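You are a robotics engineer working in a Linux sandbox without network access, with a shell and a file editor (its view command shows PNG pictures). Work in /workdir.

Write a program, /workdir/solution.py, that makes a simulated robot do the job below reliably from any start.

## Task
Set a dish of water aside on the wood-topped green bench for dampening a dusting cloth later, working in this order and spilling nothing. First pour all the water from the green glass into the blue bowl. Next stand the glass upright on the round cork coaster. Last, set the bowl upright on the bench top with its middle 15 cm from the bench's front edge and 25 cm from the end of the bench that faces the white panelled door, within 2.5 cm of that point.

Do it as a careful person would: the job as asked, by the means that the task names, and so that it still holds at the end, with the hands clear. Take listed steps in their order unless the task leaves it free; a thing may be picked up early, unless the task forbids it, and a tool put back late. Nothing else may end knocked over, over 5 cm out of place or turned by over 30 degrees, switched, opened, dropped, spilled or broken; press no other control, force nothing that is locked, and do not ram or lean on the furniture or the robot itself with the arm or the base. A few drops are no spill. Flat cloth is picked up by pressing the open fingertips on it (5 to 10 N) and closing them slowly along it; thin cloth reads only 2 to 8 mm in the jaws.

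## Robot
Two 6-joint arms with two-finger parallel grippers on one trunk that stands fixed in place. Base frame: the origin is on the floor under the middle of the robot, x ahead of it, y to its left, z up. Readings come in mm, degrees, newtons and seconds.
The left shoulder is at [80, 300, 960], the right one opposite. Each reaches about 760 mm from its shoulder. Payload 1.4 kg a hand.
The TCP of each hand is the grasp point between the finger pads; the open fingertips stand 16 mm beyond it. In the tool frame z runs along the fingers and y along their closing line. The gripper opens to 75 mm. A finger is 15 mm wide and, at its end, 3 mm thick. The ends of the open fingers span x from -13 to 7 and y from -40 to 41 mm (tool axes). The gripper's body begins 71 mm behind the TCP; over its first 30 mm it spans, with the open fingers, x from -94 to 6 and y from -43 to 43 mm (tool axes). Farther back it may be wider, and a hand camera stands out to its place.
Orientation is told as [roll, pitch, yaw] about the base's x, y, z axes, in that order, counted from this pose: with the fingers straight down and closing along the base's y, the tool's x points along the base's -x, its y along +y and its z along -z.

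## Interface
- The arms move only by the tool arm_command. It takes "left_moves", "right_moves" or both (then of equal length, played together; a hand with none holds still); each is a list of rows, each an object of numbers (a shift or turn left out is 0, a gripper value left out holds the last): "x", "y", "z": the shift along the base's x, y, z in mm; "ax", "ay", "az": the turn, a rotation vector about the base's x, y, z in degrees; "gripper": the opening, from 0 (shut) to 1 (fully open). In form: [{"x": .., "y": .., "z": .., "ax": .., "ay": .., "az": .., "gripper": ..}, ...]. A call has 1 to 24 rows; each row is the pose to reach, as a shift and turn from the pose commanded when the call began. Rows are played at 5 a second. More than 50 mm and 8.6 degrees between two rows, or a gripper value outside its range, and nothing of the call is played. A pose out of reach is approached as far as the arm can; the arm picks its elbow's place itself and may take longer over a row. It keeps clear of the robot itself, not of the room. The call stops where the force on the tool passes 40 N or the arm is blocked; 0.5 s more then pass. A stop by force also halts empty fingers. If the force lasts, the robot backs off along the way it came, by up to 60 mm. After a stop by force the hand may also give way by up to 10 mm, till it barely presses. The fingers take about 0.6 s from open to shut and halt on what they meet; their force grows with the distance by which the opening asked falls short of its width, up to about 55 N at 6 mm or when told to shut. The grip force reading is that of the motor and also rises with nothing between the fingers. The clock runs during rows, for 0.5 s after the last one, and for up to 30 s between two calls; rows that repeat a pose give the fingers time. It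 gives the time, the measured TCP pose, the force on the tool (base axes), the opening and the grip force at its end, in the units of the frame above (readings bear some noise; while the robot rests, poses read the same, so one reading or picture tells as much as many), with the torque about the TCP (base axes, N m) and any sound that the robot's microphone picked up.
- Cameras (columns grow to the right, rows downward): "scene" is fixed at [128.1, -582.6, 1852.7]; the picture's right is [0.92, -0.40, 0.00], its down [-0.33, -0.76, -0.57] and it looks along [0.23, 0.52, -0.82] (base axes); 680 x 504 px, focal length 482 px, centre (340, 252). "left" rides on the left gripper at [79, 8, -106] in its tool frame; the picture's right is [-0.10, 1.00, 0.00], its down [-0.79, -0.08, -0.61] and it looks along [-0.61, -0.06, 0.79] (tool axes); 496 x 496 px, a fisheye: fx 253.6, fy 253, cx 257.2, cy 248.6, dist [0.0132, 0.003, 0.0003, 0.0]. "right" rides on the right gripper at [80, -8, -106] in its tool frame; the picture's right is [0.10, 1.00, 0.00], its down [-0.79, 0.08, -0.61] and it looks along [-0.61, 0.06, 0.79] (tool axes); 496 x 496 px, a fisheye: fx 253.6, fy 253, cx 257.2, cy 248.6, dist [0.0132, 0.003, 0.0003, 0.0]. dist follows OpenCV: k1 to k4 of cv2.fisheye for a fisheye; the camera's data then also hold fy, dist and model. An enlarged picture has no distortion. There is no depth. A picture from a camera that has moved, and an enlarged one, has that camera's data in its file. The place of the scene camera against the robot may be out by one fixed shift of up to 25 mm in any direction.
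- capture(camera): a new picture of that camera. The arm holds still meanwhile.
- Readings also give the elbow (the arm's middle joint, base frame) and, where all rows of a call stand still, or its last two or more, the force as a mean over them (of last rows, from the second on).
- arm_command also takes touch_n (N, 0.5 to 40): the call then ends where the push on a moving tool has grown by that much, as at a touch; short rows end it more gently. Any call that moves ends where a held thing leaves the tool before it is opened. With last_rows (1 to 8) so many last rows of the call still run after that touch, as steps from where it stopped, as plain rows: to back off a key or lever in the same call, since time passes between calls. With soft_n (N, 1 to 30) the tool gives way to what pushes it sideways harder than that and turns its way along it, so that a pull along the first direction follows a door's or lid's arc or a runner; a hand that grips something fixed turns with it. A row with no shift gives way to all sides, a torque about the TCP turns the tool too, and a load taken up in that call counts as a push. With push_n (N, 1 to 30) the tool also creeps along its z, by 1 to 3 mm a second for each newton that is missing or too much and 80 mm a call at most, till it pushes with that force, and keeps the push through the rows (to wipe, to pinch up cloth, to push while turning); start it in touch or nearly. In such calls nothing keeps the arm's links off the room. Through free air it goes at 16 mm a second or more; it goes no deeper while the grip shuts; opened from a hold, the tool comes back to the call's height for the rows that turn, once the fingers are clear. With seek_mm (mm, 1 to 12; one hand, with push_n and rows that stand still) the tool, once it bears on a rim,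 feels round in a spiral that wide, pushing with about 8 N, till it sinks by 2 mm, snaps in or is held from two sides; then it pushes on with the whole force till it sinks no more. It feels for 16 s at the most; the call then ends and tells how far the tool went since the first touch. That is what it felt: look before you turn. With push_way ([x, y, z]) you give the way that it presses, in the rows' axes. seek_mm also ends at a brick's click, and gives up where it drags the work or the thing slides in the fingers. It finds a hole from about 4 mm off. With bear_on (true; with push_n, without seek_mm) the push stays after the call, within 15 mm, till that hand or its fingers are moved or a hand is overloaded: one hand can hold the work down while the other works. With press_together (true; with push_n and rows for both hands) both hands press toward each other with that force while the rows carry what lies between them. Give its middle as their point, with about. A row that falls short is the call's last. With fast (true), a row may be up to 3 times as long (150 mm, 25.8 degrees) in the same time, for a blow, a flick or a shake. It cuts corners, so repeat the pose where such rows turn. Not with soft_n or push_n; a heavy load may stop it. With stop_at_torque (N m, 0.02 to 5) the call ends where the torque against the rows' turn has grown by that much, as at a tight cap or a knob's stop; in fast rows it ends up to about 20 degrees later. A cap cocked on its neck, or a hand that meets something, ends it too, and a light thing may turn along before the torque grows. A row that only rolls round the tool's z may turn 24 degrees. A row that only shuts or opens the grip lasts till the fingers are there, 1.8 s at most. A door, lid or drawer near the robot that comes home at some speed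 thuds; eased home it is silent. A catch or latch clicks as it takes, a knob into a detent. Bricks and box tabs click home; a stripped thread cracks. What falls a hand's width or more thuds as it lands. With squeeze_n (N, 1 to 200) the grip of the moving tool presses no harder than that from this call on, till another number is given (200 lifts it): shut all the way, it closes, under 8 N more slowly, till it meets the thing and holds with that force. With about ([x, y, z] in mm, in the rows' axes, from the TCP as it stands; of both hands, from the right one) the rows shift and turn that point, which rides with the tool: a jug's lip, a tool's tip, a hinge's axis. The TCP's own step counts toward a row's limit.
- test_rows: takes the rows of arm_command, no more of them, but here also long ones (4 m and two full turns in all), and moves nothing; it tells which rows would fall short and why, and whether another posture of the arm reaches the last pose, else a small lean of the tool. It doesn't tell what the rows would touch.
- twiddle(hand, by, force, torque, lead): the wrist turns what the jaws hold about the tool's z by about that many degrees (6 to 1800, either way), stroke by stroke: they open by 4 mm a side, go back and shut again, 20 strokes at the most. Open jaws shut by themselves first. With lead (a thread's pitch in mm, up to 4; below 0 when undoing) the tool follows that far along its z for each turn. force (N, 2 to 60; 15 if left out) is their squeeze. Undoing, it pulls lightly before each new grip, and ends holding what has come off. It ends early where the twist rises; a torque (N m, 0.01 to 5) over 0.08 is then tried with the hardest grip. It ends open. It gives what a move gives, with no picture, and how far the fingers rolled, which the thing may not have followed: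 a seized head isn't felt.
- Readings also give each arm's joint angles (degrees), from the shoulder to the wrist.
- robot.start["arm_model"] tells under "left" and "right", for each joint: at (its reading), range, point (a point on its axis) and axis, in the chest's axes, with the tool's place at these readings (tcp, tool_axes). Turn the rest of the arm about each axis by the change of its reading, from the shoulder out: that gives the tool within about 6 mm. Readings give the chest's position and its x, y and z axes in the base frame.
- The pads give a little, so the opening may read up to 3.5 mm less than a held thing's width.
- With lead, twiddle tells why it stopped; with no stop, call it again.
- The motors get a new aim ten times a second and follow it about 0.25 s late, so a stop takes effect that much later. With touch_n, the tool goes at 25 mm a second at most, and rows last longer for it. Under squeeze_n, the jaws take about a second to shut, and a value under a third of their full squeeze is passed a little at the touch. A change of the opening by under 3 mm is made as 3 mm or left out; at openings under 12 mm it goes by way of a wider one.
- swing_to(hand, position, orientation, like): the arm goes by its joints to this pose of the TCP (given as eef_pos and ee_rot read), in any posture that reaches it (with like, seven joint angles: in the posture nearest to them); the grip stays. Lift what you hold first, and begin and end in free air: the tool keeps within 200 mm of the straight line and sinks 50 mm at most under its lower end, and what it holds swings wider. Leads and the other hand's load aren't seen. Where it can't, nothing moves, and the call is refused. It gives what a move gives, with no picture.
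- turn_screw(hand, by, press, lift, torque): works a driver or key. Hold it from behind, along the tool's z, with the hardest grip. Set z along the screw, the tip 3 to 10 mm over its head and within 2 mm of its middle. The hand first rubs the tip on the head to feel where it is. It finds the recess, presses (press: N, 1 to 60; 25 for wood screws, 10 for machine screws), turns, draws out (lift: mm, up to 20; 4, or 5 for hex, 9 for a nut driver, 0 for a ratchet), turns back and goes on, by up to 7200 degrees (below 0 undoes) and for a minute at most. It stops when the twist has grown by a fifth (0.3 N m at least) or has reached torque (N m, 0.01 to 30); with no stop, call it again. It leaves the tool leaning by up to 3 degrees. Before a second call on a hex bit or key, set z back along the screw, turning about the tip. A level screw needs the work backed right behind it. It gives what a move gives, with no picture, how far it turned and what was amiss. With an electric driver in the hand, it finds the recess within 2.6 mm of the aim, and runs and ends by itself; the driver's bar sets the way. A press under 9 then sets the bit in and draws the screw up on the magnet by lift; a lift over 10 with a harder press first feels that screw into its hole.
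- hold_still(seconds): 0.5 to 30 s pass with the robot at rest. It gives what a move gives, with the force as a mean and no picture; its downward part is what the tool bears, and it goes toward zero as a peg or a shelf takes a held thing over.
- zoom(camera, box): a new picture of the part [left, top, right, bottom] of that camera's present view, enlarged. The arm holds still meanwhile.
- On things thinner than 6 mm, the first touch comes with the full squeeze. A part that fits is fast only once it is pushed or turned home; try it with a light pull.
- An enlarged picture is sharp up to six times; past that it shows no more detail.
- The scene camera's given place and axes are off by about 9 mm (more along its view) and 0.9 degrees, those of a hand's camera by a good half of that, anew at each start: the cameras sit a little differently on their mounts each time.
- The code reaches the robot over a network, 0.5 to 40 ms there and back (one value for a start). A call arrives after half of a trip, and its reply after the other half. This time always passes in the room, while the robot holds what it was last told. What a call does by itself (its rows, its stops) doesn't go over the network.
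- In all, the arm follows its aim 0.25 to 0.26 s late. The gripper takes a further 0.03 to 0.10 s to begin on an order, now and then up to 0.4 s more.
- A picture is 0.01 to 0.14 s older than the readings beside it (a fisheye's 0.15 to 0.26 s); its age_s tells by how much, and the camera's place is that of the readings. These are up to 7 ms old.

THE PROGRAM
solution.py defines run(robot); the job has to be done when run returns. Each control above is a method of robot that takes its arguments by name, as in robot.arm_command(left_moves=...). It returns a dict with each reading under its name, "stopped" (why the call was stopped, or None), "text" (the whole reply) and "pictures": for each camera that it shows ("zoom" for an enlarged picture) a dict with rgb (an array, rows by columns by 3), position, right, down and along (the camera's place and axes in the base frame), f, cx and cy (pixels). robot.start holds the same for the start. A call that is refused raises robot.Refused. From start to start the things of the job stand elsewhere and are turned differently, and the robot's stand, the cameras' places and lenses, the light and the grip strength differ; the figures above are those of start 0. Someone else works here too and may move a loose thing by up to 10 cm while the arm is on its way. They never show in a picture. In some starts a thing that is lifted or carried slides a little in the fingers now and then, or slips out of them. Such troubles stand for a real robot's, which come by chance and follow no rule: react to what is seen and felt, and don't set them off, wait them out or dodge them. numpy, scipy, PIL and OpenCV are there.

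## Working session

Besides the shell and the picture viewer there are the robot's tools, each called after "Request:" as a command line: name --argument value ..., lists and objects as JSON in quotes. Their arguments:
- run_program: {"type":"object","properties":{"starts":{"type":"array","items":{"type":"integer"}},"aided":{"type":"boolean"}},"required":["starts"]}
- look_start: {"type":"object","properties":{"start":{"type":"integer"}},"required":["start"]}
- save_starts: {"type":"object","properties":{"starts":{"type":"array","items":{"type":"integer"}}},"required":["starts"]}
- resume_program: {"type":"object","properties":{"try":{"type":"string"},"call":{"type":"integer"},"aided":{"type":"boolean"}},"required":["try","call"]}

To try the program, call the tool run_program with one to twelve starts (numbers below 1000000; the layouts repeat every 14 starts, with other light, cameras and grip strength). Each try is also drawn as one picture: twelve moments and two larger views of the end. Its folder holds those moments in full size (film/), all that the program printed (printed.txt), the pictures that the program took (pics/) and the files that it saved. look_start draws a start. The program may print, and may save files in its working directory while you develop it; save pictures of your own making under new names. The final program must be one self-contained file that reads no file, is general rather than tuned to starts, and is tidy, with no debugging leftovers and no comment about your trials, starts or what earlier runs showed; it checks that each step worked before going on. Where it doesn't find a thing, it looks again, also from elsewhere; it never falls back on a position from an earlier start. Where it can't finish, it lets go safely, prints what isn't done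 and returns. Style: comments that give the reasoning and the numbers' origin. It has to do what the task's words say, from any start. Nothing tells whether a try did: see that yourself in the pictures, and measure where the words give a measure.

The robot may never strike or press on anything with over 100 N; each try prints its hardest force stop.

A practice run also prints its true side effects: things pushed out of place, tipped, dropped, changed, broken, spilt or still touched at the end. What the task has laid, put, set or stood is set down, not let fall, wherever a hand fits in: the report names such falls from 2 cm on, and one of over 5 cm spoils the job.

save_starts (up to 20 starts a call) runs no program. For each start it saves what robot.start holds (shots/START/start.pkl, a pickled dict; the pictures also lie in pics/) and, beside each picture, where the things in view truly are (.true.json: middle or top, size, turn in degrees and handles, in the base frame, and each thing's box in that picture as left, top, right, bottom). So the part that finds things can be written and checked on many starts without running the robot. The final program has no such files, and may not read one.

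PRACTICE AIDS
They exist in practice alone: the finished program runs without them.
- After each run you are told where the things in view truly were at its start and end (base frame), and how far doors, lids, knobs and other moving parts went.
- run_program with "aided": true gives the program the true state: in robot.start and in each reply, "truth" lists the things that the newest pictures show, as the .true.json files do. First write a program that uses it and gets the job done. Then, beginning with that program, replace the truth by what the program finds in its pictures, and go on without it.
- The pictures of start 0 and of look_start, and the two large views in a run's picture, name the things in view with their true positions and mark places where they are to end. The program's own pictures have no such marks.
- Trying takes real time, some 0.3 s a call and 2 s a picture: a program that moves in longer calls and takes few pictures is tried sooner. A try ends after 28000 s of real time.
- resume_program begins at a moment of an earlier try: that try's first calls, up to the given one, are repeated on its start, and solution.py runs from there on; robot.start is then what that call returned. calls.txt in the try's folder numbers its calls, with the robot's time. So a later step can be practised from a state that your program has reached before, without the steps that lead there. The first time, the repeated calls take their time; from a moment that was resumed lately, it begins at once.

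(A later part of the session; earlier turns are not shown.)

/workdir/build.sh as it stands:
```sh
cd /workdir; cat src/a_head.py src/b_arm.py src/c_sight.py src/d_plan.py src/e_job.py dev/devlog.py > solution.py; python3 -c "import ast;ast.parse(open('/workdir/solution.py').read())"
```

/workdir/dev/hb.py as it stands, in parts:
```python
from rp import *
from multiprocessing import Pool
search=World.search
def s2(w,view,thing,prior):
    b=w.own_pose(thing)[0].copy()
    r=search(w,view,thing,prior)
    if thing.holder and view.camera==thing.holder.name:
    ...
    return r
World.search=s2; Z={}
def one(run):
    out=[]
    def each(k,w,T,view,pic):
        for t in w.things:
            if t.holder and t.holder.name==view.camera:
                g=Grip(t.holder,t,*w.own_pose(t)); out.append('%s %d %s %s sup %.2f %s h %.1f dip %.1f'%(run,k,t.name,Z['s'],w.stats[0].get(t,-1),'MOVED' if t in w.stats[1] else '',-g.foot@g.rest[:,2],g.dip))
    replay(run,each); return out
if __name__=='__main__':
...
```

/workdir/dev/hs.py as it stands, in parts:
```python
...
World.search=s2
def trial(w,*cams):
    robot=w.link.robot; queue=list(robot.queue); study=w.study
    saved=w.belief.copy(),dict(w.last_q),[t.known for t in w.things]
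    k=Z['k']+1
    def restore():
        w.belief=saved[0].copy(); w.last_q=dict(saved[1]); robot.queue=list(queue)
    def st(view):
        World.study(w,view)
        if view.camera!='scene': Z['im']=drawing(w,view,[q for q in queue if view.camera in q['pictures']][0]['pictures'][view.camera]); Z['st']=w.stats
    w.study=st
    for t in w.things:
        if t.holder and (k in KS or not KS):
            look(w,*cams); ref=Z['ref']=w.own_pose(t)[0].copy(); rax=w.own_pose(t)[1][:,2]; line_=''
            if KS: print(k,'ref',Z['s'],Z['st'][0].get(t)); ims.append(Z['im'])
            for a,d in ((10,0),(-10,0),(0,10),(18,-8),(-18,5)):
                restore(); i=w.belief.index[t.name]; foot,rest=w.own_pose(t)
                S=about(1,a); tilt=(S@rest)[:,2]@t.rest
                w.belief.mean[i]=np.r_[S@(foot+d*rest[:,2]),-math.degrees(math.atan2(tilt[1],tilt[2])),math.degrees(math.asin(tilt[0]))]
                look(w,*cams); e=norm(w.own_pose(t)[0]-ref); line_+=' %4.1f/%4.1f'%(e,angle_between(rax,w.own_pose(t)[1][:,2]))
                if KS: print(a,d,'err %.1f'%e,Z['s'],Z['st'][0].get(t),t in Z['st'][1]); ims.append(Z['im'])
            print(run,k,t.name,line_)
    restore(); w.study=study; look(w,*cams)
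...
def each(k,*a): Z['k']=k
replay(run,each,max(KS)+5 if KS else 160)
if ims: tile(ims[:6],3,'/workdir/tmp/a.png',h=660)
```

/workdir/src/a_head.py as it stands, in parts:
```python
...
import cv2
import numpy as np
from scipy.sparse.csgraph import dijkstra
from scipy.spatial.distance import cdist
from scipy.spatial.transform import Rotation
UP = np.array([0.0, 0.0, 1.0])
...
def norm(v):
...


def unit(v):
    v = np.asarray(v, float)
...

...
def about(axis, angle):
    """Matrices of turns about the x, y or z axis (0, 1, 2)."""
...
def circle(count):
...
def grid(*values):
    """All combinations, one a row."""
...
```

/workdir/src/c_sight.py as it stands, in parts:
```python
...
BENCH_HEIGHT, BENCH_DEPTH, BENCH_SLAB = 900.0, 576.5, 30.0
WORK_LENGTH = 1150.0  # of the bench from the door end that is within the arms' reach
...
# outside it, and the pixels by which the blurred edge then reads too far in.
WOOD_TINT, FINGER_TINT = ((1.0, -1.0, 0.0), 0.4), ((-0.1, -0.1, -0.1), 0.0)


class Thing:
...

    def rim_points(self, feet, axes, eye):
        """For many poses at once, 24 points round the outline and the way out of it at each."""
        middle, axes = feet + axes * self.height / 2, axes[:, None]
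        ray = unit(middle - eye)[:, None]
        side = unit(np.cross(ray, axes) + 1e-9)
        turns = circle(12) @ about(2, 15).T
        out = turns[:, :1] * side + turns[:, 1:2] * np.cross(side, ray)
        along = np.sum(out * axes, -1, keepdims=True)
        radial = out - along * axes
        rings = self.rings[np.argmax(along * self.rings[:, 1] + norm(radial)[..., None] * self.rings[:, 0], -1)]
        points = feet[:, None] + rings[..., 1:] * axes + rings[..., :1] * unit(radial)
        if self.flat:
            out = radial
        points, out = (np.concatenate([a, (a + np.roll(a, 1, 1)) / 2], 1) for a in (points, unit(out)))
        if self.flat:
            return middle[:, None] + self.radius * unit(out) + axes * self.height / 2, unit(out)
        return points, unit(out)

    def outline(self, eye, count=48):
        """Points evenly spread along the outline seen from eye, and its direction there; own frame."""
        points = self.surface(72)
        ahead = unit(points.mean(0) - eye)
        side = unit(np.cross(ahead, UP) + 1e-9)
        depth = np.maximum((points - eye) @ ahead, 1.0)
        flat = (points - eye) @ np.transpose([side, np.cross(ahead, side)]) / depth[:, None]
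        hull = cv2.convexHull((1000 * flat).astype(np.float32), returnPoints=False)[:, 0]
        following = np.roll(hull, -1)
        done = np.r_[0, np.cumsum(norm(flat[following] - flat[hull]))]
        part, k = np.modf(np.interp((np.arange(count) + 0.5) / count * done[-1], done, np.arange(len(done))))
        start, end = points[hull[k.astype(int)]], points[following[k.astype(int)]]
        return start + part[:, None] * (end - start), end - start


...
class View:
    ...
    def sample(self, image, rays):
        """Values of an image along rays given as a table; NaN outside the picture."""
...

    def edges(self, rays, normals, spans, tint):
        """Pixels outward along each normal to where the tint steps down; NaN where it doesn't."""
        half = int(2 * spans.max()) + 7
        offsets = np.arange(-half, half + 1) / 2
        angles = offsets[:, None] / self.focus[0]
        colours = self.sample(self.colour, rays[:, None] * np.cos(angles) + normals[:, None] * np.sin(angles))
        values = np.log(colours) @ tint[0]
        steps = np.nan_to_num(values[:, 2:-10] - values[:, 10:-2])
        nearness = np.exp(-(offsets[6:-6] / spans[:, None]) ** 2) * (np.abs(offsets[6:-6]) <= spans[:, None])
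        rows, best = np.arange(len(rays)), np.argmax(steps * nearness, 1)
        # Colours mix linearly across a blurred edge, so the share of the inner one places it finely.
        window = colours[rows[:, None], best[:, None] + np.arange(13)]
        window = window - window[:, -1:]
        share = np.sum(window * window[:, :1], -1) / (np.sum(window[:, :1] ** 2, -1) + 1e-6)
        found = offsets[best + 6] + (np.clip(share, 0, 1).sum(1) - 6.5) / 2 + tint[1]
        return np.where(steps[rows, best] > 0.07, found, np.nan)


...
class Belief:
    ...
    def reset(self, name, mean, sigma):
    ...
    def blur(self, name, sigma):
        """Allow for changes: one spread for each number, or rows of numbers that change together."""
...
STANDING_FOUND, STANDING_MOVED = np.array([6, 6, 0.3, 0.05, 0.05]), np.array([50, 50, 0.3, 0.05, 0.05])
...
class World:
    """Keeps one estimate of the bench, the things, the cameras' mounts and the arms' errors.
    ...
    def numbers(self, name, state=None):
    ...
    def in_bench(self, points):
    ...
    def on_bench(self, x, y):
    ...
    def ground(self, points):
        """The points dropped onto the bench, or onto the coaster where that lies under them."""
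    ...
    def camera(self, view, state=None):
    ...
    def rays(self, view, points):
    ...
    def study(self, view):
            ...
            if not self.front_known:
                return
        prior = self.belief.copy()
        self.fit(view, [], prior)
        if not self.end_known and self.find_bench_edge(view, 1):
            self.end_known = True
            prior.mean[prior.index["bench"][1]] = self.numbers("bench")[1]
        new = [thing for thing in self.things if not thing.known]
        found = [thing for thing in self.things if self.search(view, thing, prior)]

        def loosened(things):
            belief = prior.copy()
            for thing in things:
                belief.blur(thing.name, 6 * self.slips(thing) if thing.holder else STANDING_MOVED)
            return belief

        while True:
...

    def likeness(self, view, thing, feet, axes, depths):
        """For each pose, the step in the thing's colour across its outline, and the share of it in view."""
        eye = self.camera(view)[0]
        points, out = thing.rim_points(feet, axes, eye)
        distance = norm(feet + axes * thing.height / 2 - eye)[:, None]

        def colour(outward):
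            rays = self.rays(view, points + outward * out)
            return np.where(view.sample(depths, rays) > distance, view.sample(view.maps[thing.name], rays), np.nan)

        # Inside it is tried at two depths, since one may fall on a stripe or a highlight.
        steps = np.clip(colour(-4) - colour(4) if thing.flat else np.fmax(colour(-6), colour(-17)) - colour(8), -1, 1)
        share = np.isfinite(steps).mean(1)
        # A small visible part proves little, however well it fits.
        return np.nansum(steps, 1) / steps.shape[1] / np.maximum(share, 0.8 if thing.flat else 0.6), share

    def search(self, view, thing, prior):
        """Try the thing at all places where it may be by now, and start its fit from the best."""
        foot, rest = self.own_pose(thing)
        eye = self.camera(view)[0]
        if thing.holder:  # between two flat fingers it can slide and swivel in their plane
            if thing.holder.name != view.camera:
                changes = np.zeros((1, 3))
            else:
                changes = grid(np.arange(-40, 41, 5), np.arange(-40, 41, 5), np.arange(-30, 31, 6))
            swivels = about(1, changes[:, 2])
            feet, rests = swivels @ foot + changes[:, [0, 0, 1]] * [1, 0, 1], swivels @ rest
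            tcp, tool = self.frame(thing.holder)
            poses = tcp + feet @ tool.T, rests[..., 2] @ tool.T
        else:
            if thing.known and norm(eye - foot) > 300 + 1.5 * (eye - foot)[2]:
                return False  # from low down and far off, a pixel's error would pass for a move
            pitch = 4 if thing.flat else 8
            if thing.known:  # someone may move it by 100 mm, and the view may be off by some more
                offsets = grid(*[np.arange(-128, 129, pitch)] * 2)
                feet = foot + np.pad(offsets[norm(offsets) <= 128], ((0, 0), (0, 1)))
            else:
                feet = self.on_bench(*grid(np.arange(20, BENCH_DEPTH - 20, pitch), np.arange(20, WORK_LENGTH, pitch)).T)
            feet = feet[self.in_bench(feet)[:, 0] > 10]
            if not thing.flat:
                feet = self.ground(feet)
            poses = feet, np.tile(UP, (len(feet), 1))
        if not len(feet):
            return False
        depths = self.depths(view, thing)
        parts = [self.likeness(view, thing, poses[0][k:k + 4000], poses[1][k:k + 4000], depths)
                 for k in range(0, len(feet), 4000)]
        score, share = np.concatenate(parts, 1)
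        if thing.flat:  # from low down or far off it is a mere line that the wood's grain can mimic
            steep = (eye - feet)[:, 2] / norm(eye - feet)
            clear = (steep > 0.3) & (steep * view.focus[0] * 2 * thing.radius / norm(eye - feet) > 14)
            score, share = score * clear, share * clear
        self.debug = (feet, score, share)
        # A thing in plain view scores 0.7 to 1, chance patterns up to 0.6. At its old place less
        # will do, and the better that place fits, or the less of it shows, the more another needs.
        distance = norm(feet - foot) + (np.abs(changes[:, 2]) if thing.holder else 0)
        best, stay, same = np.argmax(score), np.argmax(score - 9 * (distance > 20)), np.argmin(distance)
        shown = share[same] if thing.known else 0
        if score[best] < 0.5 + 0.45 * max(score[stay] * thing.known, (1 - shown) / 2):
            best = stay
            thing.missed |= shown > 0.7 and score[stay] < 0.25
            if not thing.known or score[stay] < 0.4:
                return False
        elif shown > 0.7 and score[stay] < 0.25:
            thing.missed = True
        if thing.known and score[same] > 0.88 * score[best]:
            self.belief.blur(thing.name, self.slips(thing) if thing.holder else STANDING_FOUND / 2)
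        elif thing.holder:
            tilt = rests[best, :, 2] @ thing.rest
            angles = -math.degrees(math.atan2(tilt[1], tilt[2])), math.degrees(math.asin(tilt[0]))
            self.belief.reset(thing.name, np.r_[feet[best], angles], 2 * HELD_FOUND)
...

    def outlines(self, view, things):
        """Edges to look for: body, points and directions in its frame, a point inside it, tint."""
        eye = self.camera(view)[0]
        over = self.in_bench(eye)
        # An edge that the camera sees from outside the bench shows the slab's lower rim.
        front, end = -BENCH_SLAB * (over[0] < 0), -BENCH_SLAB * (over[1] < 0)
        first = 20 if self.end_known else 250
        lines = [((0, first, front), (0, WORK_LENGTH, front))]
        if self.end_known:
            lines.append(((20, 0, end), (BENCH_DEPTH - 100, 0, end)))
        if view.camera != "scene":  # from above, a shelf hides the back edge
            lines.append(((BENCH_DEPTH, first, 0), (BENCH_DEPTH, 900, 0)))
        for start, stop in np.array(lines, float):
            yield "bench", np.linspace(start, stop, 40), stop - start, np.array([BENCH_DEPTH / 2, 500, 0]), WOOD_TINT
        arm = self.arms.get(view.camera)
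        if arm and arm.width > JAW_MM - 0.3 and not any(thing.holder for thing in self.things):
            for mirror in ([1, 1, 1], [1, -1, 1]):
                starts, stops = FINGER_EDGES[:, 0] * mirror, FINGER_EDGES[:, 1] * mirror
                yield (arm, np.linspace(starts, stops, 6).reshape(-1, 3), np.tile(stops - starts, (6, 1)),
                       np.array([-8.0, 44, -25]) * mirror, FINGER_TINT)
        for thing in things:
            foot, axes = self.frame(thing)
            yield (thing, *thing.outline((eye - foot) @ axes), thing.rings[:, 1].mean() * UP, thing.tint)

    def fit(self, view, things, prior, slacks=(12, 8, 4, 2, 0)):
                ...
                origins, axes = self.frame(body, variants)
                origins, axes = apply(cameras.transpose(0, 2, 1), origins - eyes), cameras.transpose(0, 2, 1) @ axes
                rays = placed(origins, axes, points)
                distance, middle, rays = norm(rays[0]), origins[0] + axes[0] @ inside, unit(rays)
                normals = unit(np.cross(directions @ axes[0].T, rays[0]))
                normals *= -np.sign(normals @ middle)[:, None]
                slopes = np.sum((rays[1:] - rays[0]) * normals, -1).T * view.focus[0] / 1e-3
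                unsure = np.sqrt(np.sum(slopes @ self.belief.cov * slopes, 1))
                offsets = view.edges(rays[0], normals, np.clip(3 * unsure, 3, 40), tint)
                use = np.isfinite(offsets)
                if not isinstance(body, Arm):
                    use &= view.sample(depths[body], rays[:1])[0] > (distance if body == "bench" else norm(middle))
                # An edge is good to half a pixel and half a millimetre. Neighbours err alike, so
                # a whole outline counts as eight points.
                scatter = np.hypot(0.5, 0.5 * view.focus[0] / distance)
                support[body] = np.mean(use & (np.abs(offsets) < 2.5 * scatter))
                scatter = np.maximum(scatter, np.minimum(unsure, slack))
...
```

```bash
cd /workdir; cp -r src tmp/src_bak_$(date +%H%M); python3 - <<'E'
import re
p='src/c_sight.py'; s=open(p).read()
old=s[s.index("    def search(self, view, thing, prior):"):s.index("    def outlines(self, view, things):")]
new='''    def search(self, view, thing, prior):
        """Try a standing thing at all places where it may be by now, and start its fit from the best."""
        foot, eye = self.foot(thing), self.camera(view)[0]
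        if thing.known and norm(eye - foot) > 300 + 1.5 * (eye - foot)[2]:
            return False  # from low down and far off, a pixel's error would pass for a move
        pitch = 4 if thing.flat else 8
        if thing.known:  # someone may move it by 100 mm, and the view may be off by some more
            offsets = grid(*[np.arange(-128, 129, pitch)] * 2)
            feet = foot + np.pad(offsets[norm(offsets) <= 128], ((0, 0), (0, 1)))
        else:
            feet = self.on_bench(*grid(np.arange(20, BENCH_DEPTH - 20, pitch), np.arange(20, WORK_LENGTH, pitch)).T)
        feet = feet[self.in_bench(feet)[:, 0] > 10]
        if not len(feet):
            return False
        if not thing.flat:
            feet = self.ground(feet)
        depths = self.depths(view, thing)
        score, share = np.concatenate([self.likeness(view, thing, feet[k:k + 4000], depths)
                                       for k in range(0, len(feet), 4000)], 1)
        if thing.flat:  # from low down or far off it is a mere line that the wood's grain can mimic
            steep = (eye - feet)[:, 2] / norm(eye - feet)
            clear = (steep > 0.3) & (steep * view.focus[0] * 2 * thing.radius / norm(eye - feet) > 14)
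            score, share = score * clear, share * clear
        self.debug = (feet, score, share)
        # A thing in plain view scores 0.7 to 1, chance patterns up to 0.6. At its old place less
        # will do, and the better that place fits, or the less of it shows, the more another needs.
        distance = norm(feet - foot)
        best, stay, same = np.argmax(score), np.argmax(score - 9 * (distance > 20)), np.argmin(distance)
        shown = share[same] if thing.known else 0
        thing.missed |= shown > 0.7 and score[stay] < 0.25
        if score[best] < 0.5 + 0.45 * max(score[stay] * thing.known, (1 - shown) / 2):
            best = stay
            if not thing.known or score[stay] < 0.4:
                return False
        if thing.known and score[same] > 0.88 * score[best]:
            self.belief.blur(thing.name, STANDING_FOUND / 2)
            return True
        near = (score > 0.9 * score[best]) & (norm(feet - feet[best]) < 30)
        self.belief.reset(thing.name, np.r_[feet[near, :2].mean(0), feet[best, 2], 0, 0], STANDING_FOUND)
        if thing.known:
            prior.mean[prior.index[thing.name][2]] = feet[best, 2]
        else:
            prior.reset(thing.name, self.numbers(thing.name), STANDING_FOUND)
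        thing.known = True
        return True

'''
s=s.replace(old,new)
s=s.replace("found = [thing for thing in self.things if self.search(view, thing, prior)]",
 "found = [thing for thing in self.things if thing.holder or self.search(view, thing, prior)]")
old=s[s.index("    def rim_points(self"):s.index("    def outline(self, eye")]
new='''    def rim_points(self, feet, eye):
        """For many standing places at once, 24 points round the outline and the way out of it at each."""
        middles = feet + self.height / 2 * UP
        ray = unit(middles - eye)[:, None]
        side = unit(np.cross(ray, UP) + 1e-9)
        turns = circle(12) @ about(2, 15).T
        out = turns[:, :1] * side + turns[:, 1:2] * np.cross(side, ray)
        radial = out * [1, 1, 0]
        rings = self.rings[np.argmax(out[..., 2:] * self.rings[:, 1] + norm(radial)[..., None] * self.rings[:, 0], -1)]
        points = feet[:, None] + rings[..., 1:] * UP + rings[..., :1] * unit(radial)
        points, out = (np.concatenate([a, (a + np.roll(a, 1, 1)) / 2], 1)
                       for a in (points, unit(radial if self.flat else out)))
        if self.flat:
            points = feet[:, None] + self.radius * unit(out) + self.height * UP
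        return points, unit(out)

'''
s=s.replace(old,new)
s=s.replace('''    def likeness(self, view, thing, feet, axes, depths):
        """For each pose, the step''','''    def likeness(self, view, thing, feet, depths):
        """For each place, the step''')
s=s.replace('''        points, out = thing.rim_points(feet, axes, eye)
        distance = norm(feet + axes * thing.height / 2 - eye)[:, None]''','''        points, out = thing.rim_points(feet, eye)
        distance = norm(feet + thing.height / 2 * UP - eye)[:, None]''')
# outermost edge
s=s.replace('''    def edges(self, rays, normals, spans, tint):
        """Pixels outward along each normal to where the tint steps down; NaN where it doesn't."""
        half = int(2 * spans.max()) + 7
        offsets = np.arange(-half, half + 1) / 2
        angles = offsets[:, None] / self.focus[0]
        colours = self.sample(self.colour, rays[:, None] * np.cos(angles) + normals[:, None] * np.sin(angles))
        values = np.log(colours) @ tint[0]
        steps = np.nan_to_num(values[:, 2:-10] - values[:, 10:-2])
        nearness = np.exp(-(offsets[6:-6] / spans[:, None]) ** 2) * (np.abs(offsets[6:-6]) <= spans[:, None])
''','''    def edges(self, rays, normals, spans, tint, gap):
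        """Pixels outward along each normal to where the tint steps down, not to come back within
        a gap of so many pixels; NaN where it doesn't."""
        half, more = int(2 * spans.max()) + 7, int(2 * gap)
        offsets = np.arange(-half, half + 1 + more) / 2
        angles = offsets[:, None] / self.focus[0]
        colours = self.sample(self.colour, rays[:, None] * np.cos(angles) + normals[:, None] * np.sin(angles))
        values = np.log(colours) @ tint[0]
        beyond = np.fmax.reduce(sliding_window_view(values[:, 10:-2], more + 1, 1), -1)
        places = offsets[6:2 * half - 5]
        steps = np.nan_to_num(values[:, 2:len(places) + 2] - beyond)
        nearness = np.exp(-(places / spans[:, None]) ** 2) * (np.abs(places) <= spans[:, None])
''')
s=s.replace("found = offsets[best + 6] + ","found = places[best] + ")
s=s.replace("offsets = view.edges(rays[0], normals, np.clip(3 * unsure, 3, 40), tint)",
 "gap = STRIPE * view.focus[0] / distance.min() if body is self.bowl else 0\n                offsets = view.edges(rays[0], normals, np.clip(3 * unsure, 3, 40), tint, gap)")
s=s.replace('''WOOD_TINT, FINGER_TINT = ((1.0, -1.0, 0.0), 0.4), ((-0.1, -0.1, -0.1), 0.0)
''','''WOOD_TINT, FINGER_TINT = ((1.0, -1.0, 0.0), 0.4), ((-0.1, -0.1, -0.1), 0.0)
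STRIPE = 11.0  # wider than the pale band round the bowl, which must not pass for its rim
''')
open(p,'w').write(s)
p='src/a_head.py'; s=open(p).read()
s=s.replace("import numpy as np\n","import numpy as np\nfrom numpy.lib.stride_tricks import sliding_window_view\n")
open(p,'w').write(s)
E
cd dev; python3 - <<'E'
s=open('hb.py').read()
a=s.index('search=World.search'); b=s.index('def one')
s=s[:a]+s[b:]
s=s.replace("%s %s sup","%s sup").replace("t.name,Z['s'],","t.name,")
open('hb.py','w').write(s)
s=open('hs.py').read()
a=s.index('search=World.search'); b=s.index('def trial')
s=s[:a]+s[b:]
s=s.replace("Z['s'],","")
open('hs.py','w').write(s)
E
export OMP_NUM_THREADS=1; time python3 hb.py 008_start0 009_start4 009_start3 009_start8
```

```text
008_start0 36 glass sup 0.50  h 77.0 dip 20.6
008_start0 40 glass sup 0.52  h 77.0 dip 21.6
008_start0 43 glass sup 0.54  h 76.9 dip 22.7
008_start0 47 glass sup 0.54  h 76.7 dip 22.2
008_start0 52 glass sup 0.50  h 76.8 dip 22.5
008_start0 56 glass sup 0.48  h 76.7 dip 23.5
008_start0 59 glass sup 0.48  h 76.4 dip 23.8
008_start0 62 glass sup 0.50  h 76.6 dip 23.2
008_start0 65 glass sup 0.48  h 75.7 dip 25.4
008_start0 68 glass sup 0.48  h 75.2 dip 25.8
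008_start0 71 glass sup 0.46  h 72.5 dip 28.0
008_start0 74 glass sup 0.46  h 72.3 dip 27.6
008_start0 109 bowl sup 0.65  h 51.2 dip 36.2
008_start0 113 bowl sup 0.67  h 51.0 dip 36.7
008_start0 116 bowl sup 0.71  h 51.1 dip 36.7
009_start4 45 glass sup 0.79  h 103.5 dip 1.6
009_start4 50 glass sup 0.77  h 103.4 dip 0.7
009_start4 53 glass sup 0.79  h 103.3 dip 1.1
009_start4 56 glass sup 0.77  h 103.2 dip 0.2
009_start4 61 glass sup 0.77  h 103.3 dip 0.5
009_start4 66 glass sup 0.73  h 104.0 dip 1.8
009_start4 70 glass sup 0.79  h 103.5 dip 1.9
009_start4 74 glass sup 0.79  h 103.5 dip 1.8
009_start4 77 glass sup 0.77  h 103.5 dip 1.3
009_start4 80 glass sup 0.79  h 103.4 dip 1.0
009_start4 84 glass sup 0.79  h 103.5 dip 1.0
009_start4 87 glass sup 0.75  h 103.6 dip 1.6
009_start4 93 glass sup 0.77  h 103.5 dip 1.0
009_start4 137 bowl sup 0.67  h 46.6 dip 37.8
009_start4 141 bowl sup 0.75  h 47.2 dip 37.8
009_start4 144 bowl sup 0.71  h 47.1 dip 38.2
009_start4 147 bowl sup 0.69  h 47.0 dip 38.4
009_start3 43 glass sup 0.71  h 94.6 dip 7.6
009_start3 47 glass sup 0.71  h 94.8 dip 9.6
009_start3 50 glass sup 0.71  h 95.0 dip 9.2
009_start3 53 glass sup 0.69  h 94.8 dip 8.8
009_start3 56 glass sup 0.69  h 94.9 dip 8.4
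009_start3 59 glass sup 0.69  h 94.9 dip 7.7
009_start3 64 glass sup 0.69  h 95.0 dip 10.5
009_start3 68 glass sup 0.67  h 95.1 dip 9.2
009_start3 71 glass sup 0.69  h 95.0 dip 9.2
009_start3 74 glass sup 0.69  h 94.6 dip 9.2
009_start3 77 glass sup 0.69  h 94.4 dip 8.8
009_start3 80 glass sup 0.67  h 94.5 dip 8.6
009_start3 83 glass sup 0.65  h 94.5 dip 8.5
009_start3 128 bowl sup 0.69  h 49.1 dip 36.9
009_start3 132 bowl sup 0.69  h 49.5 dip 36.6
009_start3 135 bowl sup 0.69  h 49.4 dip 36.8
009_start3 138 bowl sup 0.73  h 49.2 dip 37.2
009_start3 141 bowl sup 0.79  h 48.8 dip 37.6
009_start3 144 bowl sup 0.79  h 48.1 dip 38.3
009_start3 147 bowl sup 0.75  h 48.1 dip 38.3
009_start3 150 bowl sup 0.79  h 48.2 dip 38.3
009_start3 153 bowl sup 0.79  h 48.1 dip 38.4
009_start3 156 bowl sup 0.79  h 48.6 dip 38.0
009_start8 40 glass sup 0.69  h 103.0 dip 3.4
009_start8 44 glass sup 0.69  h 103.5 dip 4.9
009_start8 47 glass sup 0.60  h 103.4 dip 4.7
009_start8 50 glass sup 0.60  h 103.9 dip 5.0
009_start8 53 glass sup 0.62  h 104.1 dip 4.8
009_start8 56 glass sup 0.71  h 104.4 dip 3.1
009_start8 61 glass sup 0.56  h 106.0 dip 9.1
009_start8 64 glass sup 0.62  h 105.6 dip 9.2
009_start8 67 glass sup 0.60  h 105.3 dip 9.3
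009_start8 70 glass sup 0.75  h 103.5 dip 8.9
009_start8 73 glass sup 0.77  h 103.3 dip 8.6
009_start8 76 glass sup 0.75  h 103.6 dip 8.3
009_start8 79 glass sup 0.75  h 103.2 dip 8.2
009_start8 82 glass sup 0.79  h 103.4 dip 8.7
009_start8 202 bowl sup 0.69  h 48.4 dip 36.2
009_start8 206 bowl sup 0.67  h 49.2 dip 35.2
009_start8 209 bowl sup 0.54  h 48.8 dip 35.7
009_start8 212 bowl sup 0.65  h 49.0 dip 35.6
real	1m17.245s
user	2m16.228s
sys	0m3.101s
```

```bash
cd /workdir/dev; export OMP_NUM_THREADS=1; sed -i 's/else 160)/else 230)/' hs.py; (python3 hs.py 008_start0 > ../tmp/h0.txt 2>&1; python3 hs.py 009_start3 > ../tmp/h3.txt 2>&1 ) & (python3 hs.py 009_start4 > ../tmp/h4.txt 2>&1;  python3 hs.py 009_start8 > ../tmp/h8.txt 2>&1); wait; cat ../tmp/h[0348].txt; cut -c1-150 ../runs/009_start8/printed.txt | sed -n 40,140p
```

```text
008_start0 33 glass   6.8/ 4.6  3.5/ 0.1  1.5/ 0.5  2.3/ 1.6  1.0/ 0.7
008_start0 38 glass  10.1/ 7.8  5.4/ 3.6  5.9/ 3.7  0.7/ 0.4  1.7/ 1.8
008_start0 41 glass   0.6/ 0.8  5.7/ 4.3  5.3/ 4.2  0.9/ 1.0  1.0/ 1.5
008_start0 44 glass   9.6/ 7.2 10.6/ 7.7  3.1/ 2.9  3.6/ 3.3  2.0/ 2.5
008_start0 48 glass   8.1/ 6.7  8.0/ 6.3 11.3/ 0.4  0.4/ 1.2  1.0/ 0.4
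008_start0 53 glass  11.0/ 8.6  6.5/ 4.7  0.6/ 0.6  1.9/ 1.5  1.5/ 2.2
008_start0 57 glass   7.4/ 5.9  5.2/ 3.8  9.6/ 0.4  1.0/ 0.4  1.1/ 1.5
008_start0 60 glass   5.2/ 3.6  5.9/ 4.7  0.7/ 0.0  0.7/ 0.1  0.8/ 0.5
008_start0 63 glass   1.7/ 0.7  4.5/ 3.4  1.8/ 0.8  1.4/ 0.6  2.1/ 1.1
008_start0 66 glass   7.1/ 5.5  4.2/ 3.2  8.1/ 0.1  0.1/ 0.2  0.2/ 0.2
008_start0 69 glass   0.7/ 0.7  5.0/ 4.3  4.5/ 0.8  0.6/ 0.8  1.1/ 2.0
008_start0 72 glass   9.1/ 7.5  9.0/ 7.2 10.5/ 0.5  0.6/ 1.4  1.5/ 2.6
008_start0 106 bowl   2.0/ 1.9  1.1/ 0.5  3.5/ 3.1  0.3/ 0.2  2.0/ 1.1
008_start0 111 bowl   1.4/ 1.2 19.2/18.6  4.6/ 3.2 22.8/17.7  1.8/ 2.0
008_start0 114 bowl   1.2/ 1.1 11.0/ 9.8  4.0/ 2.8  0.3/ 0.4  1.4/ 1.4
009_start3 41 glass   2.4/ 1.4  1.0/ 0.5  0.5/ 0.2  1.9/ 1.1  0.9/ 0.4
009_start3 45 glass   1.0/ 0.1  1.7/ 1.0  1.0/ 0.2  8.8/ 4.8  1.3/ 1.2
009_start3 48 glass   2.0/ 1.3  0.9/ 0.2  0.9/ 0.2  0.8/ 0.2  1.0/ 0.2
009_start3 51 glass   3.9/ 2.4  2.6/ 1.8  0.7/ 0.7  1.4/ 0.9  5.2/ 2.8
009_start3 54 glass   9.3/ 5.5  3.9/ 2.2  0.7/ 0.2  0.7/ 0.1  0.7/ 0.3
009_start3 57 glass   5.5/ 3.3  2.2/ 1.2  0.4/ 0.1  0.7/ 0.3  2.9/ 1.8
009_start3 60 glass   1.7/ 0.9  5.2/ 3.1  5.2/ 3.2  5.7/ 3.5  1.6/ 1.5
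009_start3 65 glass   3.9/ 2.5  0.6/ 0.3  5.0/ 3.2  0.7/ 0.4  0.6/ 0.5
009_start3 69 glass   4.8/ 3.0  3.5/ 2.5  0.5/ 0.1  0.5/ 0.3  0.6/ 0.4
009_start3 72 glass   1.1/ 0.1  3.2/ 2.0  5.9/ 3.6  1.1/ 0.3  1.0/ 0.2
009_start3 75 glass   2.3/ 1.7  0.4/ 0.4 12.3/ 0.3  4.9/ 3.2  3.5/ 1.2
009_start3 78 glass   1.3/ 1.0  1.5/ 1.0  9.5/ 0.2  0.4/ 0.7  0.8/ 0.5
009_start3 81 glass   2.1/ 1.7  0.4/ 0.5  0.5/ 0.5  4.2/ 3.0  0.5/ 0.8
009_start3 126 bowl   2.7/ 1.8  1.0/ 0.4  1.7/ 1.3  1.1/ 0.4  3.7/ 1.4
009_start3 130 bowl   2.3/ 1.5  4.3/ 6.1  0.5/ 0.3  0.6/ 0.3  0.9/ 0.5
009_start3 133 bowl   2.4/ 1.5  4.0/ 5.5  0.5/ 0.4  0.6/ 0.4  1.1/ 0.7
009_start3 136 bowl   1.5/ 1.5  3.6/ 5.3  0.3/ 0.3  0.4/ 0.2  0.6/ 0.5
009_start3 139 bowl   1.8/ 1.7  3.6/ 5.3  0.9/ 0.6  1.0/ 0.5  1.2/ 0.8
009_start3 142 bowl   1.2/ 1.1  7.9/ 6.8  2.8/ 4.5  0.6/ 0.4  0.7/ 0.6
009_start3 145 bowl   1.4/ 0.9  7.8/ 6.9  2.9/ 4.5  0.2/ 0.3  0.2/ 0.2
009_start3 148 bowl   1.2/ 1.0  7.9/ 6.9  0.3/ 0.3  0.3/ 0.2  0.8/ 0.6
009_start3 151 bowl   1.2/ 0.8  7.6/ 6.7  3.1/ 4.3  0.5/ 0.2  0.5/ 0.4
009_start3 154 bowl   1.2/ 0.8  8.2/ 7.3  0.2/ 0.2  0.4/ 0.3  0.5/ 0.4
009_start4 42 glass   4.7/ 2.5  1.3/ 0.8  0.9/ 0.4  1.9/ 1.0  1.2/ 0.7
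009_start4 47 glass   9.1/ 5.0 12.2/ 6.7  0.4/ 0.2  0.6/ 0.3  0.4/ 0.3
009_start4 51 glass   9.0/ 5.0  6.4/ 3.5  0.2/ 0.2  0.1/ 0.1  0.6/ 0.4
009_start4 54 glass   6.3/ 3.6 12.1/ 6.6  0.4/ 0.3  0.5/ 0.3  1.2/ 0.7
009_start4 57 glass   1.6/ 0.9  8.5/ 4.7  1.8/ 1.0  1.4/ 0.8  2.2/ 1.2
009_start4 62 glass  11.8/ 6.5  9.4/ 5.3  2.1/ 1.2  0.6/ 0.5  2.3/ 1.2
009_start4 67 glass   8.6/ 4.8 10.3/ 5.7 11.9/ 2.3  0.6/ 0.3  0.5/ 0.3
009_start4 71 glass   9.3/ 5.2  7.1/ 3.9  0.1/ 0.1  0.5/ 0.4  0.7/ 0.3
009_start4 75 glass   8.9/ 4.9 12.0/ 6.6  9.7/ 1.2  0.7/ 0.4  0.2/ 0.1
009_start4 78 glass  10.6/ 5.7  9.7/ 5.3 12.5/ 1.9  1.5/ 0.9  0.8/ 0.5
009_start4 81 glass   9.9/ 5.5 10.0/ 5.5  0.4/ 0.3  1.0/ 0.6  1.7/ 0.9
009_start4 85 glass   2.9/ 1.7 11.4/ 6.2  1.2/ 0.6  2.1/ 1.2  3.3/ 2.1
009_start4 88 glass   1.9/ 2.8  2.1/ 2.9  2.0/ 2.8  2.6/ 1.4  2.2/ 3.1
009_start4 135 bowl   1.2/ 1.3 12.9/11.1  2.0/ 1.7  3.2/ 0.7 18.1/17.3
009_start4 139 bowl   0.7/ 0.7 21.3/18.0  0.9/ 1.0  0.8/ 0.7  0.9/ 0.9
009_start4 142 bowl   2.0/ 1.7 18.2/16.1  0.5/ 0.5  0.7/ 0.3  0.6/ 0.4
009_start4 145 bowl   1.3/ 1.2  8.8/ 8.2  0.5/ 0.4  0.3/ 0.1  0.2/ 0.2
009_start8 38 glass   6.0/ 3.7  6.5/ 3.8  1.7/ 1.0  2.5/ 0.3  2.5/ 1.4
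009_start8 42 glass   0.9/ 0.5  3.5/ 2.0  1.0/ 0.4  0.7/ 0.3  1.2/ 0.5
009_start8 45 glass   3.1/ 1.9  3.0/ 1.8  5.5/ 3.4  0.2/ 0.2  0.1/ 0.3
009_start8 48 glass   0.6/ 0.3  4.0/ 2.3  0.6/ 0.3  0.6/ 0.2  0.9/ 0.6
009_start8 51 glass   9.6/ 5.6  5.2/ 3.0  7.1/ 4.3  0.9/ 0.7  0.6/ 0.7
009_start8 54 glass   5.9/ 3.3  0.9/ 0.4  1.2/ 0.2  1.4/ 0.4  2.0/ 1.6
009_start8 57 glass   5.7/ 4.2  5.1/ 2.4  5.3/ 3.8  5.9/ 4.3  4.9/ 3.4
009_start8 62 glass   9.6/ 5.3  9.1/ 5.6  4.0/ 3.0  2.9/ 2.1  2.8/ 1.9
009_start8 65 glass   4.7/ 2.6  5.6/ 3.3  4.8/ 0.7  4.3/ 1.4  1.8/ 1.1
009_start8 68 glass   4.8/ 2.3  0.7/ 0.3  2.9/ 0.1  5.5/ 0.9  0.8/ 0.4
009_start8 71 glass   2.2/ 1.3  2.6/ 1.7  5.8/ 3.7  6.0/ 3.9  0.6/ 0.3
009_start8 74 glass   5.2/ 2.7  2.3/ 1.4 10.9/ 0.9  1.2/ 0.3  1.6/ 0.5
009_start8 77 glass   2.5/ 1.6  0.9/ 0.6 10.2/ 0.2  1.2/ 0.7  0.6/ 0.6
009_start8 80 glass   0.7/ 0.8  8.7/ 5.1  8.8/ 5.2  8.9/ 5.4 26.9/14.9
009_start8 200 bowl   2.1/ 1.3  3.3/ 1.5  2.1/ 1.7  0.2/ 0.4  3.8/ 1.8
009_start8 204 bowl   2.6/ 1.6 17.8/16.2  0.9/ 0.2  0.5/ 0.4  0.9/ 0.4
009_start8 207 bowl  10.9/ 9.8  8.8/ 8.0  2.9/ 1.8  0.7/ 0.2  0.3/ 0.2
009_start8 210 bowl   9.4/ 8.4  9.0/ 8.2  1.6/ 0.5  0.5/ 0.4  0.2/ 0.2
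56 look ('scene', 'left')  gla+[-1.4 -0.9 0.3] H(h 104.6 dip 3.3 z 49.7 tilt 31.2) bow+[-0.5 -2.1 -0. ] can+[2.2 -0.7 0. ] coa+[1.3 -2.9 -0.2]
57 72 2.671822378041939  gla+[-2.5 2.1 2.4] H(h 104.6 dip 3.3 z 117.3 tilt 72.0) bow+[-0.5 -2.1 -0. ] can+[2.2 -0.7 0. ] coa+[1.3 -2.9 -0.2]
58 112 3.006523961884082  gla+[-3.3 0.8 3.9] H(h 104.6 dip 3.3 z 199.3 tilt 112.0) bow+[-0.5 -2.1 -0. ] can+[2.2 -0.7 0. ] coa+[1.3 -2.9 -0.2]
61 poured 111.57271302354015 [  0.   17.6 118.9] w 2.6  gla+[-2.7 1.1 3.7] H(h 104.9 dip 4.0 z 198.6 tilt 111.6) bow+[-0.5 -2.2 0. ] can+[2.1 -0.8 0. 
62 upright w 2.6
64 look ('scene', 'left')  gla+[-1.1 0.7 -0.9] H(h 104.4 dip 7.5 z 21.2 tilt 2.8) bow+[-0.4 -2.1 -0. ] can+[2.1 -0.8 0. ] coa+[1.1 -2.9 -0.2]
64 stand glass spin 50.0 [-0. -0. -1.] [0. 0. 0.] 1
65 go left miss 2.4 -> 2.4 w 2.60 width 65.3
67 look ('scene', 'left')  gla+[-1. -0.6 0.2] H(h 103.7 dip 8.3 z 20.2 tilt 0.6) bow+[-0.4 -2.1 -0. ] can+[2.1 -0.8 0. ] coa+[1.1 -2.9 -0.2]
68 go left miss 2.2 -> 2.2 w 2.60 width 65.3
70 look ('scene', 'left')  gla+[0.4 0.4 0.8] H(h 102.9 dip 8.6 z 25.8 tilt 1.3) bow+[-0.5 -2.1 -0. ] can+[2. -0.8 0. ] coa+[1.1 -2.9 -0.2]
71 go left miss 3.7 -> 3.7 w 2.60 width 65.3
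73 look ('scene', 'left')  gla+[0.7 -0.8 0.4] H(h 103.1 dip 8.4 z 27.4 tilt 1.2) bow+[-0.5 -2.2 -0. ] can+[2. -0.7 -0. ] coa+[1.1 -2.9 -0.2]
74 go left miss 2.1 -> 2.1 w 2.60 width 65.3
76 look ('scene', 'left')  gla+[1.1 -1.1 0. ] H(h 103.9 dip 8.3 z 25.0 tilt 0.7) bow+[-0.4 -2.2 -0. ] can+[2. -0.7 0. ] coa+[1.1 -2.8 -0.2]
77 go left miss 5.3 -> 5.3 w 2.60 width 65.3
79 look ('scene', 'left')  gla+[0.6 -1.1 0.3] H(h 103.7 dip 8.2 z 30.3 tilt 0.9) bow+[-0.4 -2.2 -0. ] can+[2.1 -0.6 0. ] coa+[1.1 -2.7 -0.2]
80 go left miss 3.4 -> 3.4 w 2.60 width 65.3
82 look ('scene', 'left')  gla+[0.7 -1.3 -0.8] H(h 104.5 dip 8.6 z 29.2 tilt 1.3) bow+[-0.3 -2.2 -0. ] can+[2.1 -0.6 -0. ] coa+[1.2 -2.7 -0.2]
83 go left miss 2.2 -> 2.2 w 2.60 width 65.3
86 go left miss 5.3 -> 1.6 w 2.16 width 65.3
87 down [ 1.5  2.5 -1.5] 65.3
90 go left miss 5.7 -> 5.7 w 0.00 width 75.0
92 go left miss 1.4 -> 1.4 w 0.00 width 75.0
93 go left miss 3.5 -> 3.5 w 0.00 width 75.0
95 look_at left  gla+[0.8 -1.3 -0.5] bow+[-0.1 -1.4 -0. ] can+[1.8 0.3 -0. ] coa+[0.9 -1.7 -0.3]
95 placed glass [1.9 0.4 0. ]
95 take bowl dip 36 spin 20 merit 91 [-0. -0. -1.] 1
96 go right miss 2.0 -> 2.0 w 0.00 width 75.0
98 look ('scene', 'right')  gla+[0.3 -1.3 -0.5] bow+[0.3 -1.5 -0. ] can+[1.3 0.2 0. ] coa+[0.5 -1.5 -0.3]
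99 go right miss 2.5 -> 2.5 w 0.00 width 75.0
101 look ('scene', 'right')  gla+[-0.1 -1.4 -0.5] bow+[0.5 -1.5 -0. ] can+[1. -0. 0.] coa+[0.2 -1.5 -0.3]
102 go right miss 1.5 -> 1.5 w 0.00 width 75.0
104 look ('scene', 'right')  gla+[-0.1 -1.5 -0.5] bow+[0.4 -1.4 -0. ] can+[1.1 0. 0. ] coa+[0.3 -1.5 -0.3]
105 go right miss 1.9 -> 1.9 w 0.00 width 75.0
107 look ('scene', 'right')  gla+[18.6 26.9 -0.5] bow+[0.4 -1.3 -0. ] can+[1.2 0. 0. ] coa+[0.4 -1.5 -0.3]
107 CHANGED the glass has moved
107 take bowl dip 36 spin 20 merit 91 [-0. -0. -1.] 1
108 go right miss 2.1 -> 2.1 w 0.00 width 75.0
110 look ('scene', 'right')  gla+[0. -2.4 -0.5] bow+[0.2 -1.2 -0. ] can+[1.2 0. 0. ] coa+[0.5 -1.6 -0.3]
110 CHANGED the glass has moved
110 take bowl dip 36 spin 20 merit 92 [-0. -0. -1.] 1
111 go right miss 1.6 -> 1.6 w 0.00 width 75.0
113 look ('scene', 'right')  gla+[-0. -2.4 -0.5] bow+[0.1 -1.2 -0. ] can+[1.3 0. 0. ] coa+[0.5 -1.6 -0.3]
114 go right miss 1.8 -> 1.8 w 0.00 width 75.0
116 go right miss 2.9 -> 0.8 w 0.00 width 75.0
117 look ('right',)  gla+[0.1 -2.5 -0.5] bow+[0.1 -1.1 -0. ] can-[1.3 0. 0. ] coa-[0.6 -1.6 -0.3]
118 go right miss 0.9 -> 0.9 w 0.00 width 75.0
119 go right miss 0.8 -> 0.8 w 0.00 width 75.0
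120 look ('right',)  gla-[0.1 -2.5 -0.5] bow![0.1 -1.1 0. ] can-[1.3 0. 0. ] coa-[0.6 -1.6 -0.3]
120 CHANGED the bowl is gone from its place
121 go left miss 1.4 -> 1.4 w 0.00 width 75.0
123 look_at left  gla+[-0. -2.2 -0.5] bow+[0.1 -1.2 -0. ] can+[1.3 0.1 0. ] coa+[0.5 -1.5 -0.3]
123 take bowl dip 36 spin 20 merit 92 [-0. -0. -1.] 1
124 go right miss 7.9 -> 7.9 w 0.00 width 75.0
126 look ('scene', 'right')  gla+[-0.1 -2.2 -0.5] bow+[0.1 -1.2 -0. ] can+[1.3 0.1 0. ] coa+[0.6 -1.6 -0.3]
127 go right miss 6.1 -> 6.1 w 0.00 width 75.0
129 look ('scene', 'right')  gla+[-0.1 -2.3 -0.5] bow+[0.1 -1.1 -0. ] can+[1.3 0. 0. ] coa+[0.5 -1.6 -0.3]
131 go right miss 4.9 -> 1.9 w 0.00 width 75.0
134 go right miss 3.9 -> 0.8 w 0.00 width 75.0
135 look ('right',)  gla+[-0.1 -2.3 -0.5] bow+[0.1 -1.1 -0. ] can-[1.2 0. 0. ] coa-[0.5 -1.6 -0.3]
136 go right miss 0.7 -> 0.7 w 0.00 width 75.0
138 go right miss 2.1 -> 2.0 w 0.00 width 75.0
139 look ('right',)  gla-[-0.1 -2.3 -0.5] bow![0.1 -1.1 0. ] can-[1.2 0. 0. ] coa-[0.5 -1.6 -0.3]
139 CHANGED the bowl is gone from its place
140 go left miss 1.5 -> 1.5 w 0.00 width 75.0
142 look_at left  gla+[-0.1 -2.2 -0.5] bow+[0.1 -1.2 -0. ] can+[1.2 0. -0. ] coa+[0.5 -1.6 -0.3]
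142 take bowl dip 36 spin 20 merit 92 [-0. -0. -1.] 1
144 go right miss 8.6 -> 2.0 w 0.00 width 75.0
146 look ('scene', 'right')  gla+[-0.1 -2.2 -0.5] bow+[0.1 -1.1 -0. ] can+[1.2 0. 0. ] coa+[0.5 -1.6 -0.3]
147 go right miss 0.5 -> 0.5 w 0.00 width 75.0
149 look ('scene', 'right')  gla+[-0.1 -2.2 -0.5] bow+[0.2 -1.1 -0. ] can+[1.3 -0.  0. ] coa+[0.6 -1.6 -0.3]
150 go right miss 0.8 -> 0.8 w 0.00 width 75.0
152 go right miss 5.7 -> 1.3 w 0.00 width 75.0
153 look ('right',)  gla+[-0.1 -2.2 -0.5] bow+[0.2 -1.1 -0. ] can-[1.3 -0.  0. ] coa-[0.6 -1.6 -0.3]
154 go right miss 1.4 -> 1.4 w 0.00 width 75.0
158 go right miss 2.2 -> 1.6 w 0.00 width 75.0
159 look ('right',)  gla-[-0.1 -2.2 -0.5] bow![0.2 -1.1 0. ] can-[1.3 -0.  0. ] coa-[0.6 -1.6 -0.3]
159 CHANGED the bowl is gone from its place
160 go left miss 1.1 -> 1.1 w 0.00 width 75.0
162 look_at left  gla+[-0.1 -2.2 -0.5] bow+[0.2 -1.1 -0. ] can+[1.3 -0. -0. ] coa+[0.6 -1.6 -0.3]
162 take bowl dip 36 spin 20 merit 92 [-0. -0. -1.] 1
163 go right miss 6.6 -> 6.6 w 0.00 width 75.0
165 look ('scene', 'right')  gla+[-0.1 -2.2 -0.5] bow+[0.3 -1.1 -0. ] can+[1.3 -0.  0. ] coa+[0.6 -1.6 -0.3]
166 go right miss 5.1 -> 5.1 w 0.00 width 75.0
168 look ('scene', 'right')  gla+[-0.1 -2.2 -0.5] bow+[0.2 -1.1 -0. ] can+[1.3 -0.  0. ] coa+[0.6 -1.7 -0.3]
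170 go right miss 4.8 -> 0.5 w 0.00 width 75.0
174 go right miss 4.5 -> 1.8 w 0.00 width 75.0
175 look ('right',)  gla+[-0.1 -2.2 -0.5] bow+[0.2 -1.1 -0. ] can-[1.3 -0.  0. ] coa-[0.6 -1.7 -0.3]
176 go right miss 1.5 -> 1.5 w 0.00 width 75.0
178 go right miss 3.4 -> 1.3 w 0.00 width 75.0
179 look ('right',)  gla+[-0.1 -2.2 -0.5] bow![0.2 -1.  0. ] can-[1.3 -0.  0. ] coa-[0.6 -1.7 -0.3]
179 CHANGED the bowl is gone from its place
181 go right miss 1.3 -> 1.3 w 0.00 width 75.0
183 look_at right  gla+[-0. -2. -0.5] bow+[0.5 -0.9 -0. ] can+[1.4 0.1 -0. ] coa+[0.7 -1.5 -0.3]
183 take bowl dip 36 spin 20 merit 91 [-0. -0. -1.] 1
184 go right miss 1.9 -> 1.9 w 0.00 width 75.0
186 look ('scene', 'right')  gla+[0. -2. -0.5] bow+[0.7 -0.9 -0. ] can+[1.4 0. -0. ] coa+[0.7 -1.4 -0.3]
187 go right miss 0.5 -> 0.5 w 0.00 width 75.0
189 look ('scene', 'right')  gla+[0. -2. -0.5] bow+[0.7 -0.9 -0. ] can+[1.4 0. 0. ] coa+[0.8 -1.5 -0.3]
190 go right miss 1.7 -> 1.7 w 0.00 width 75.0
```

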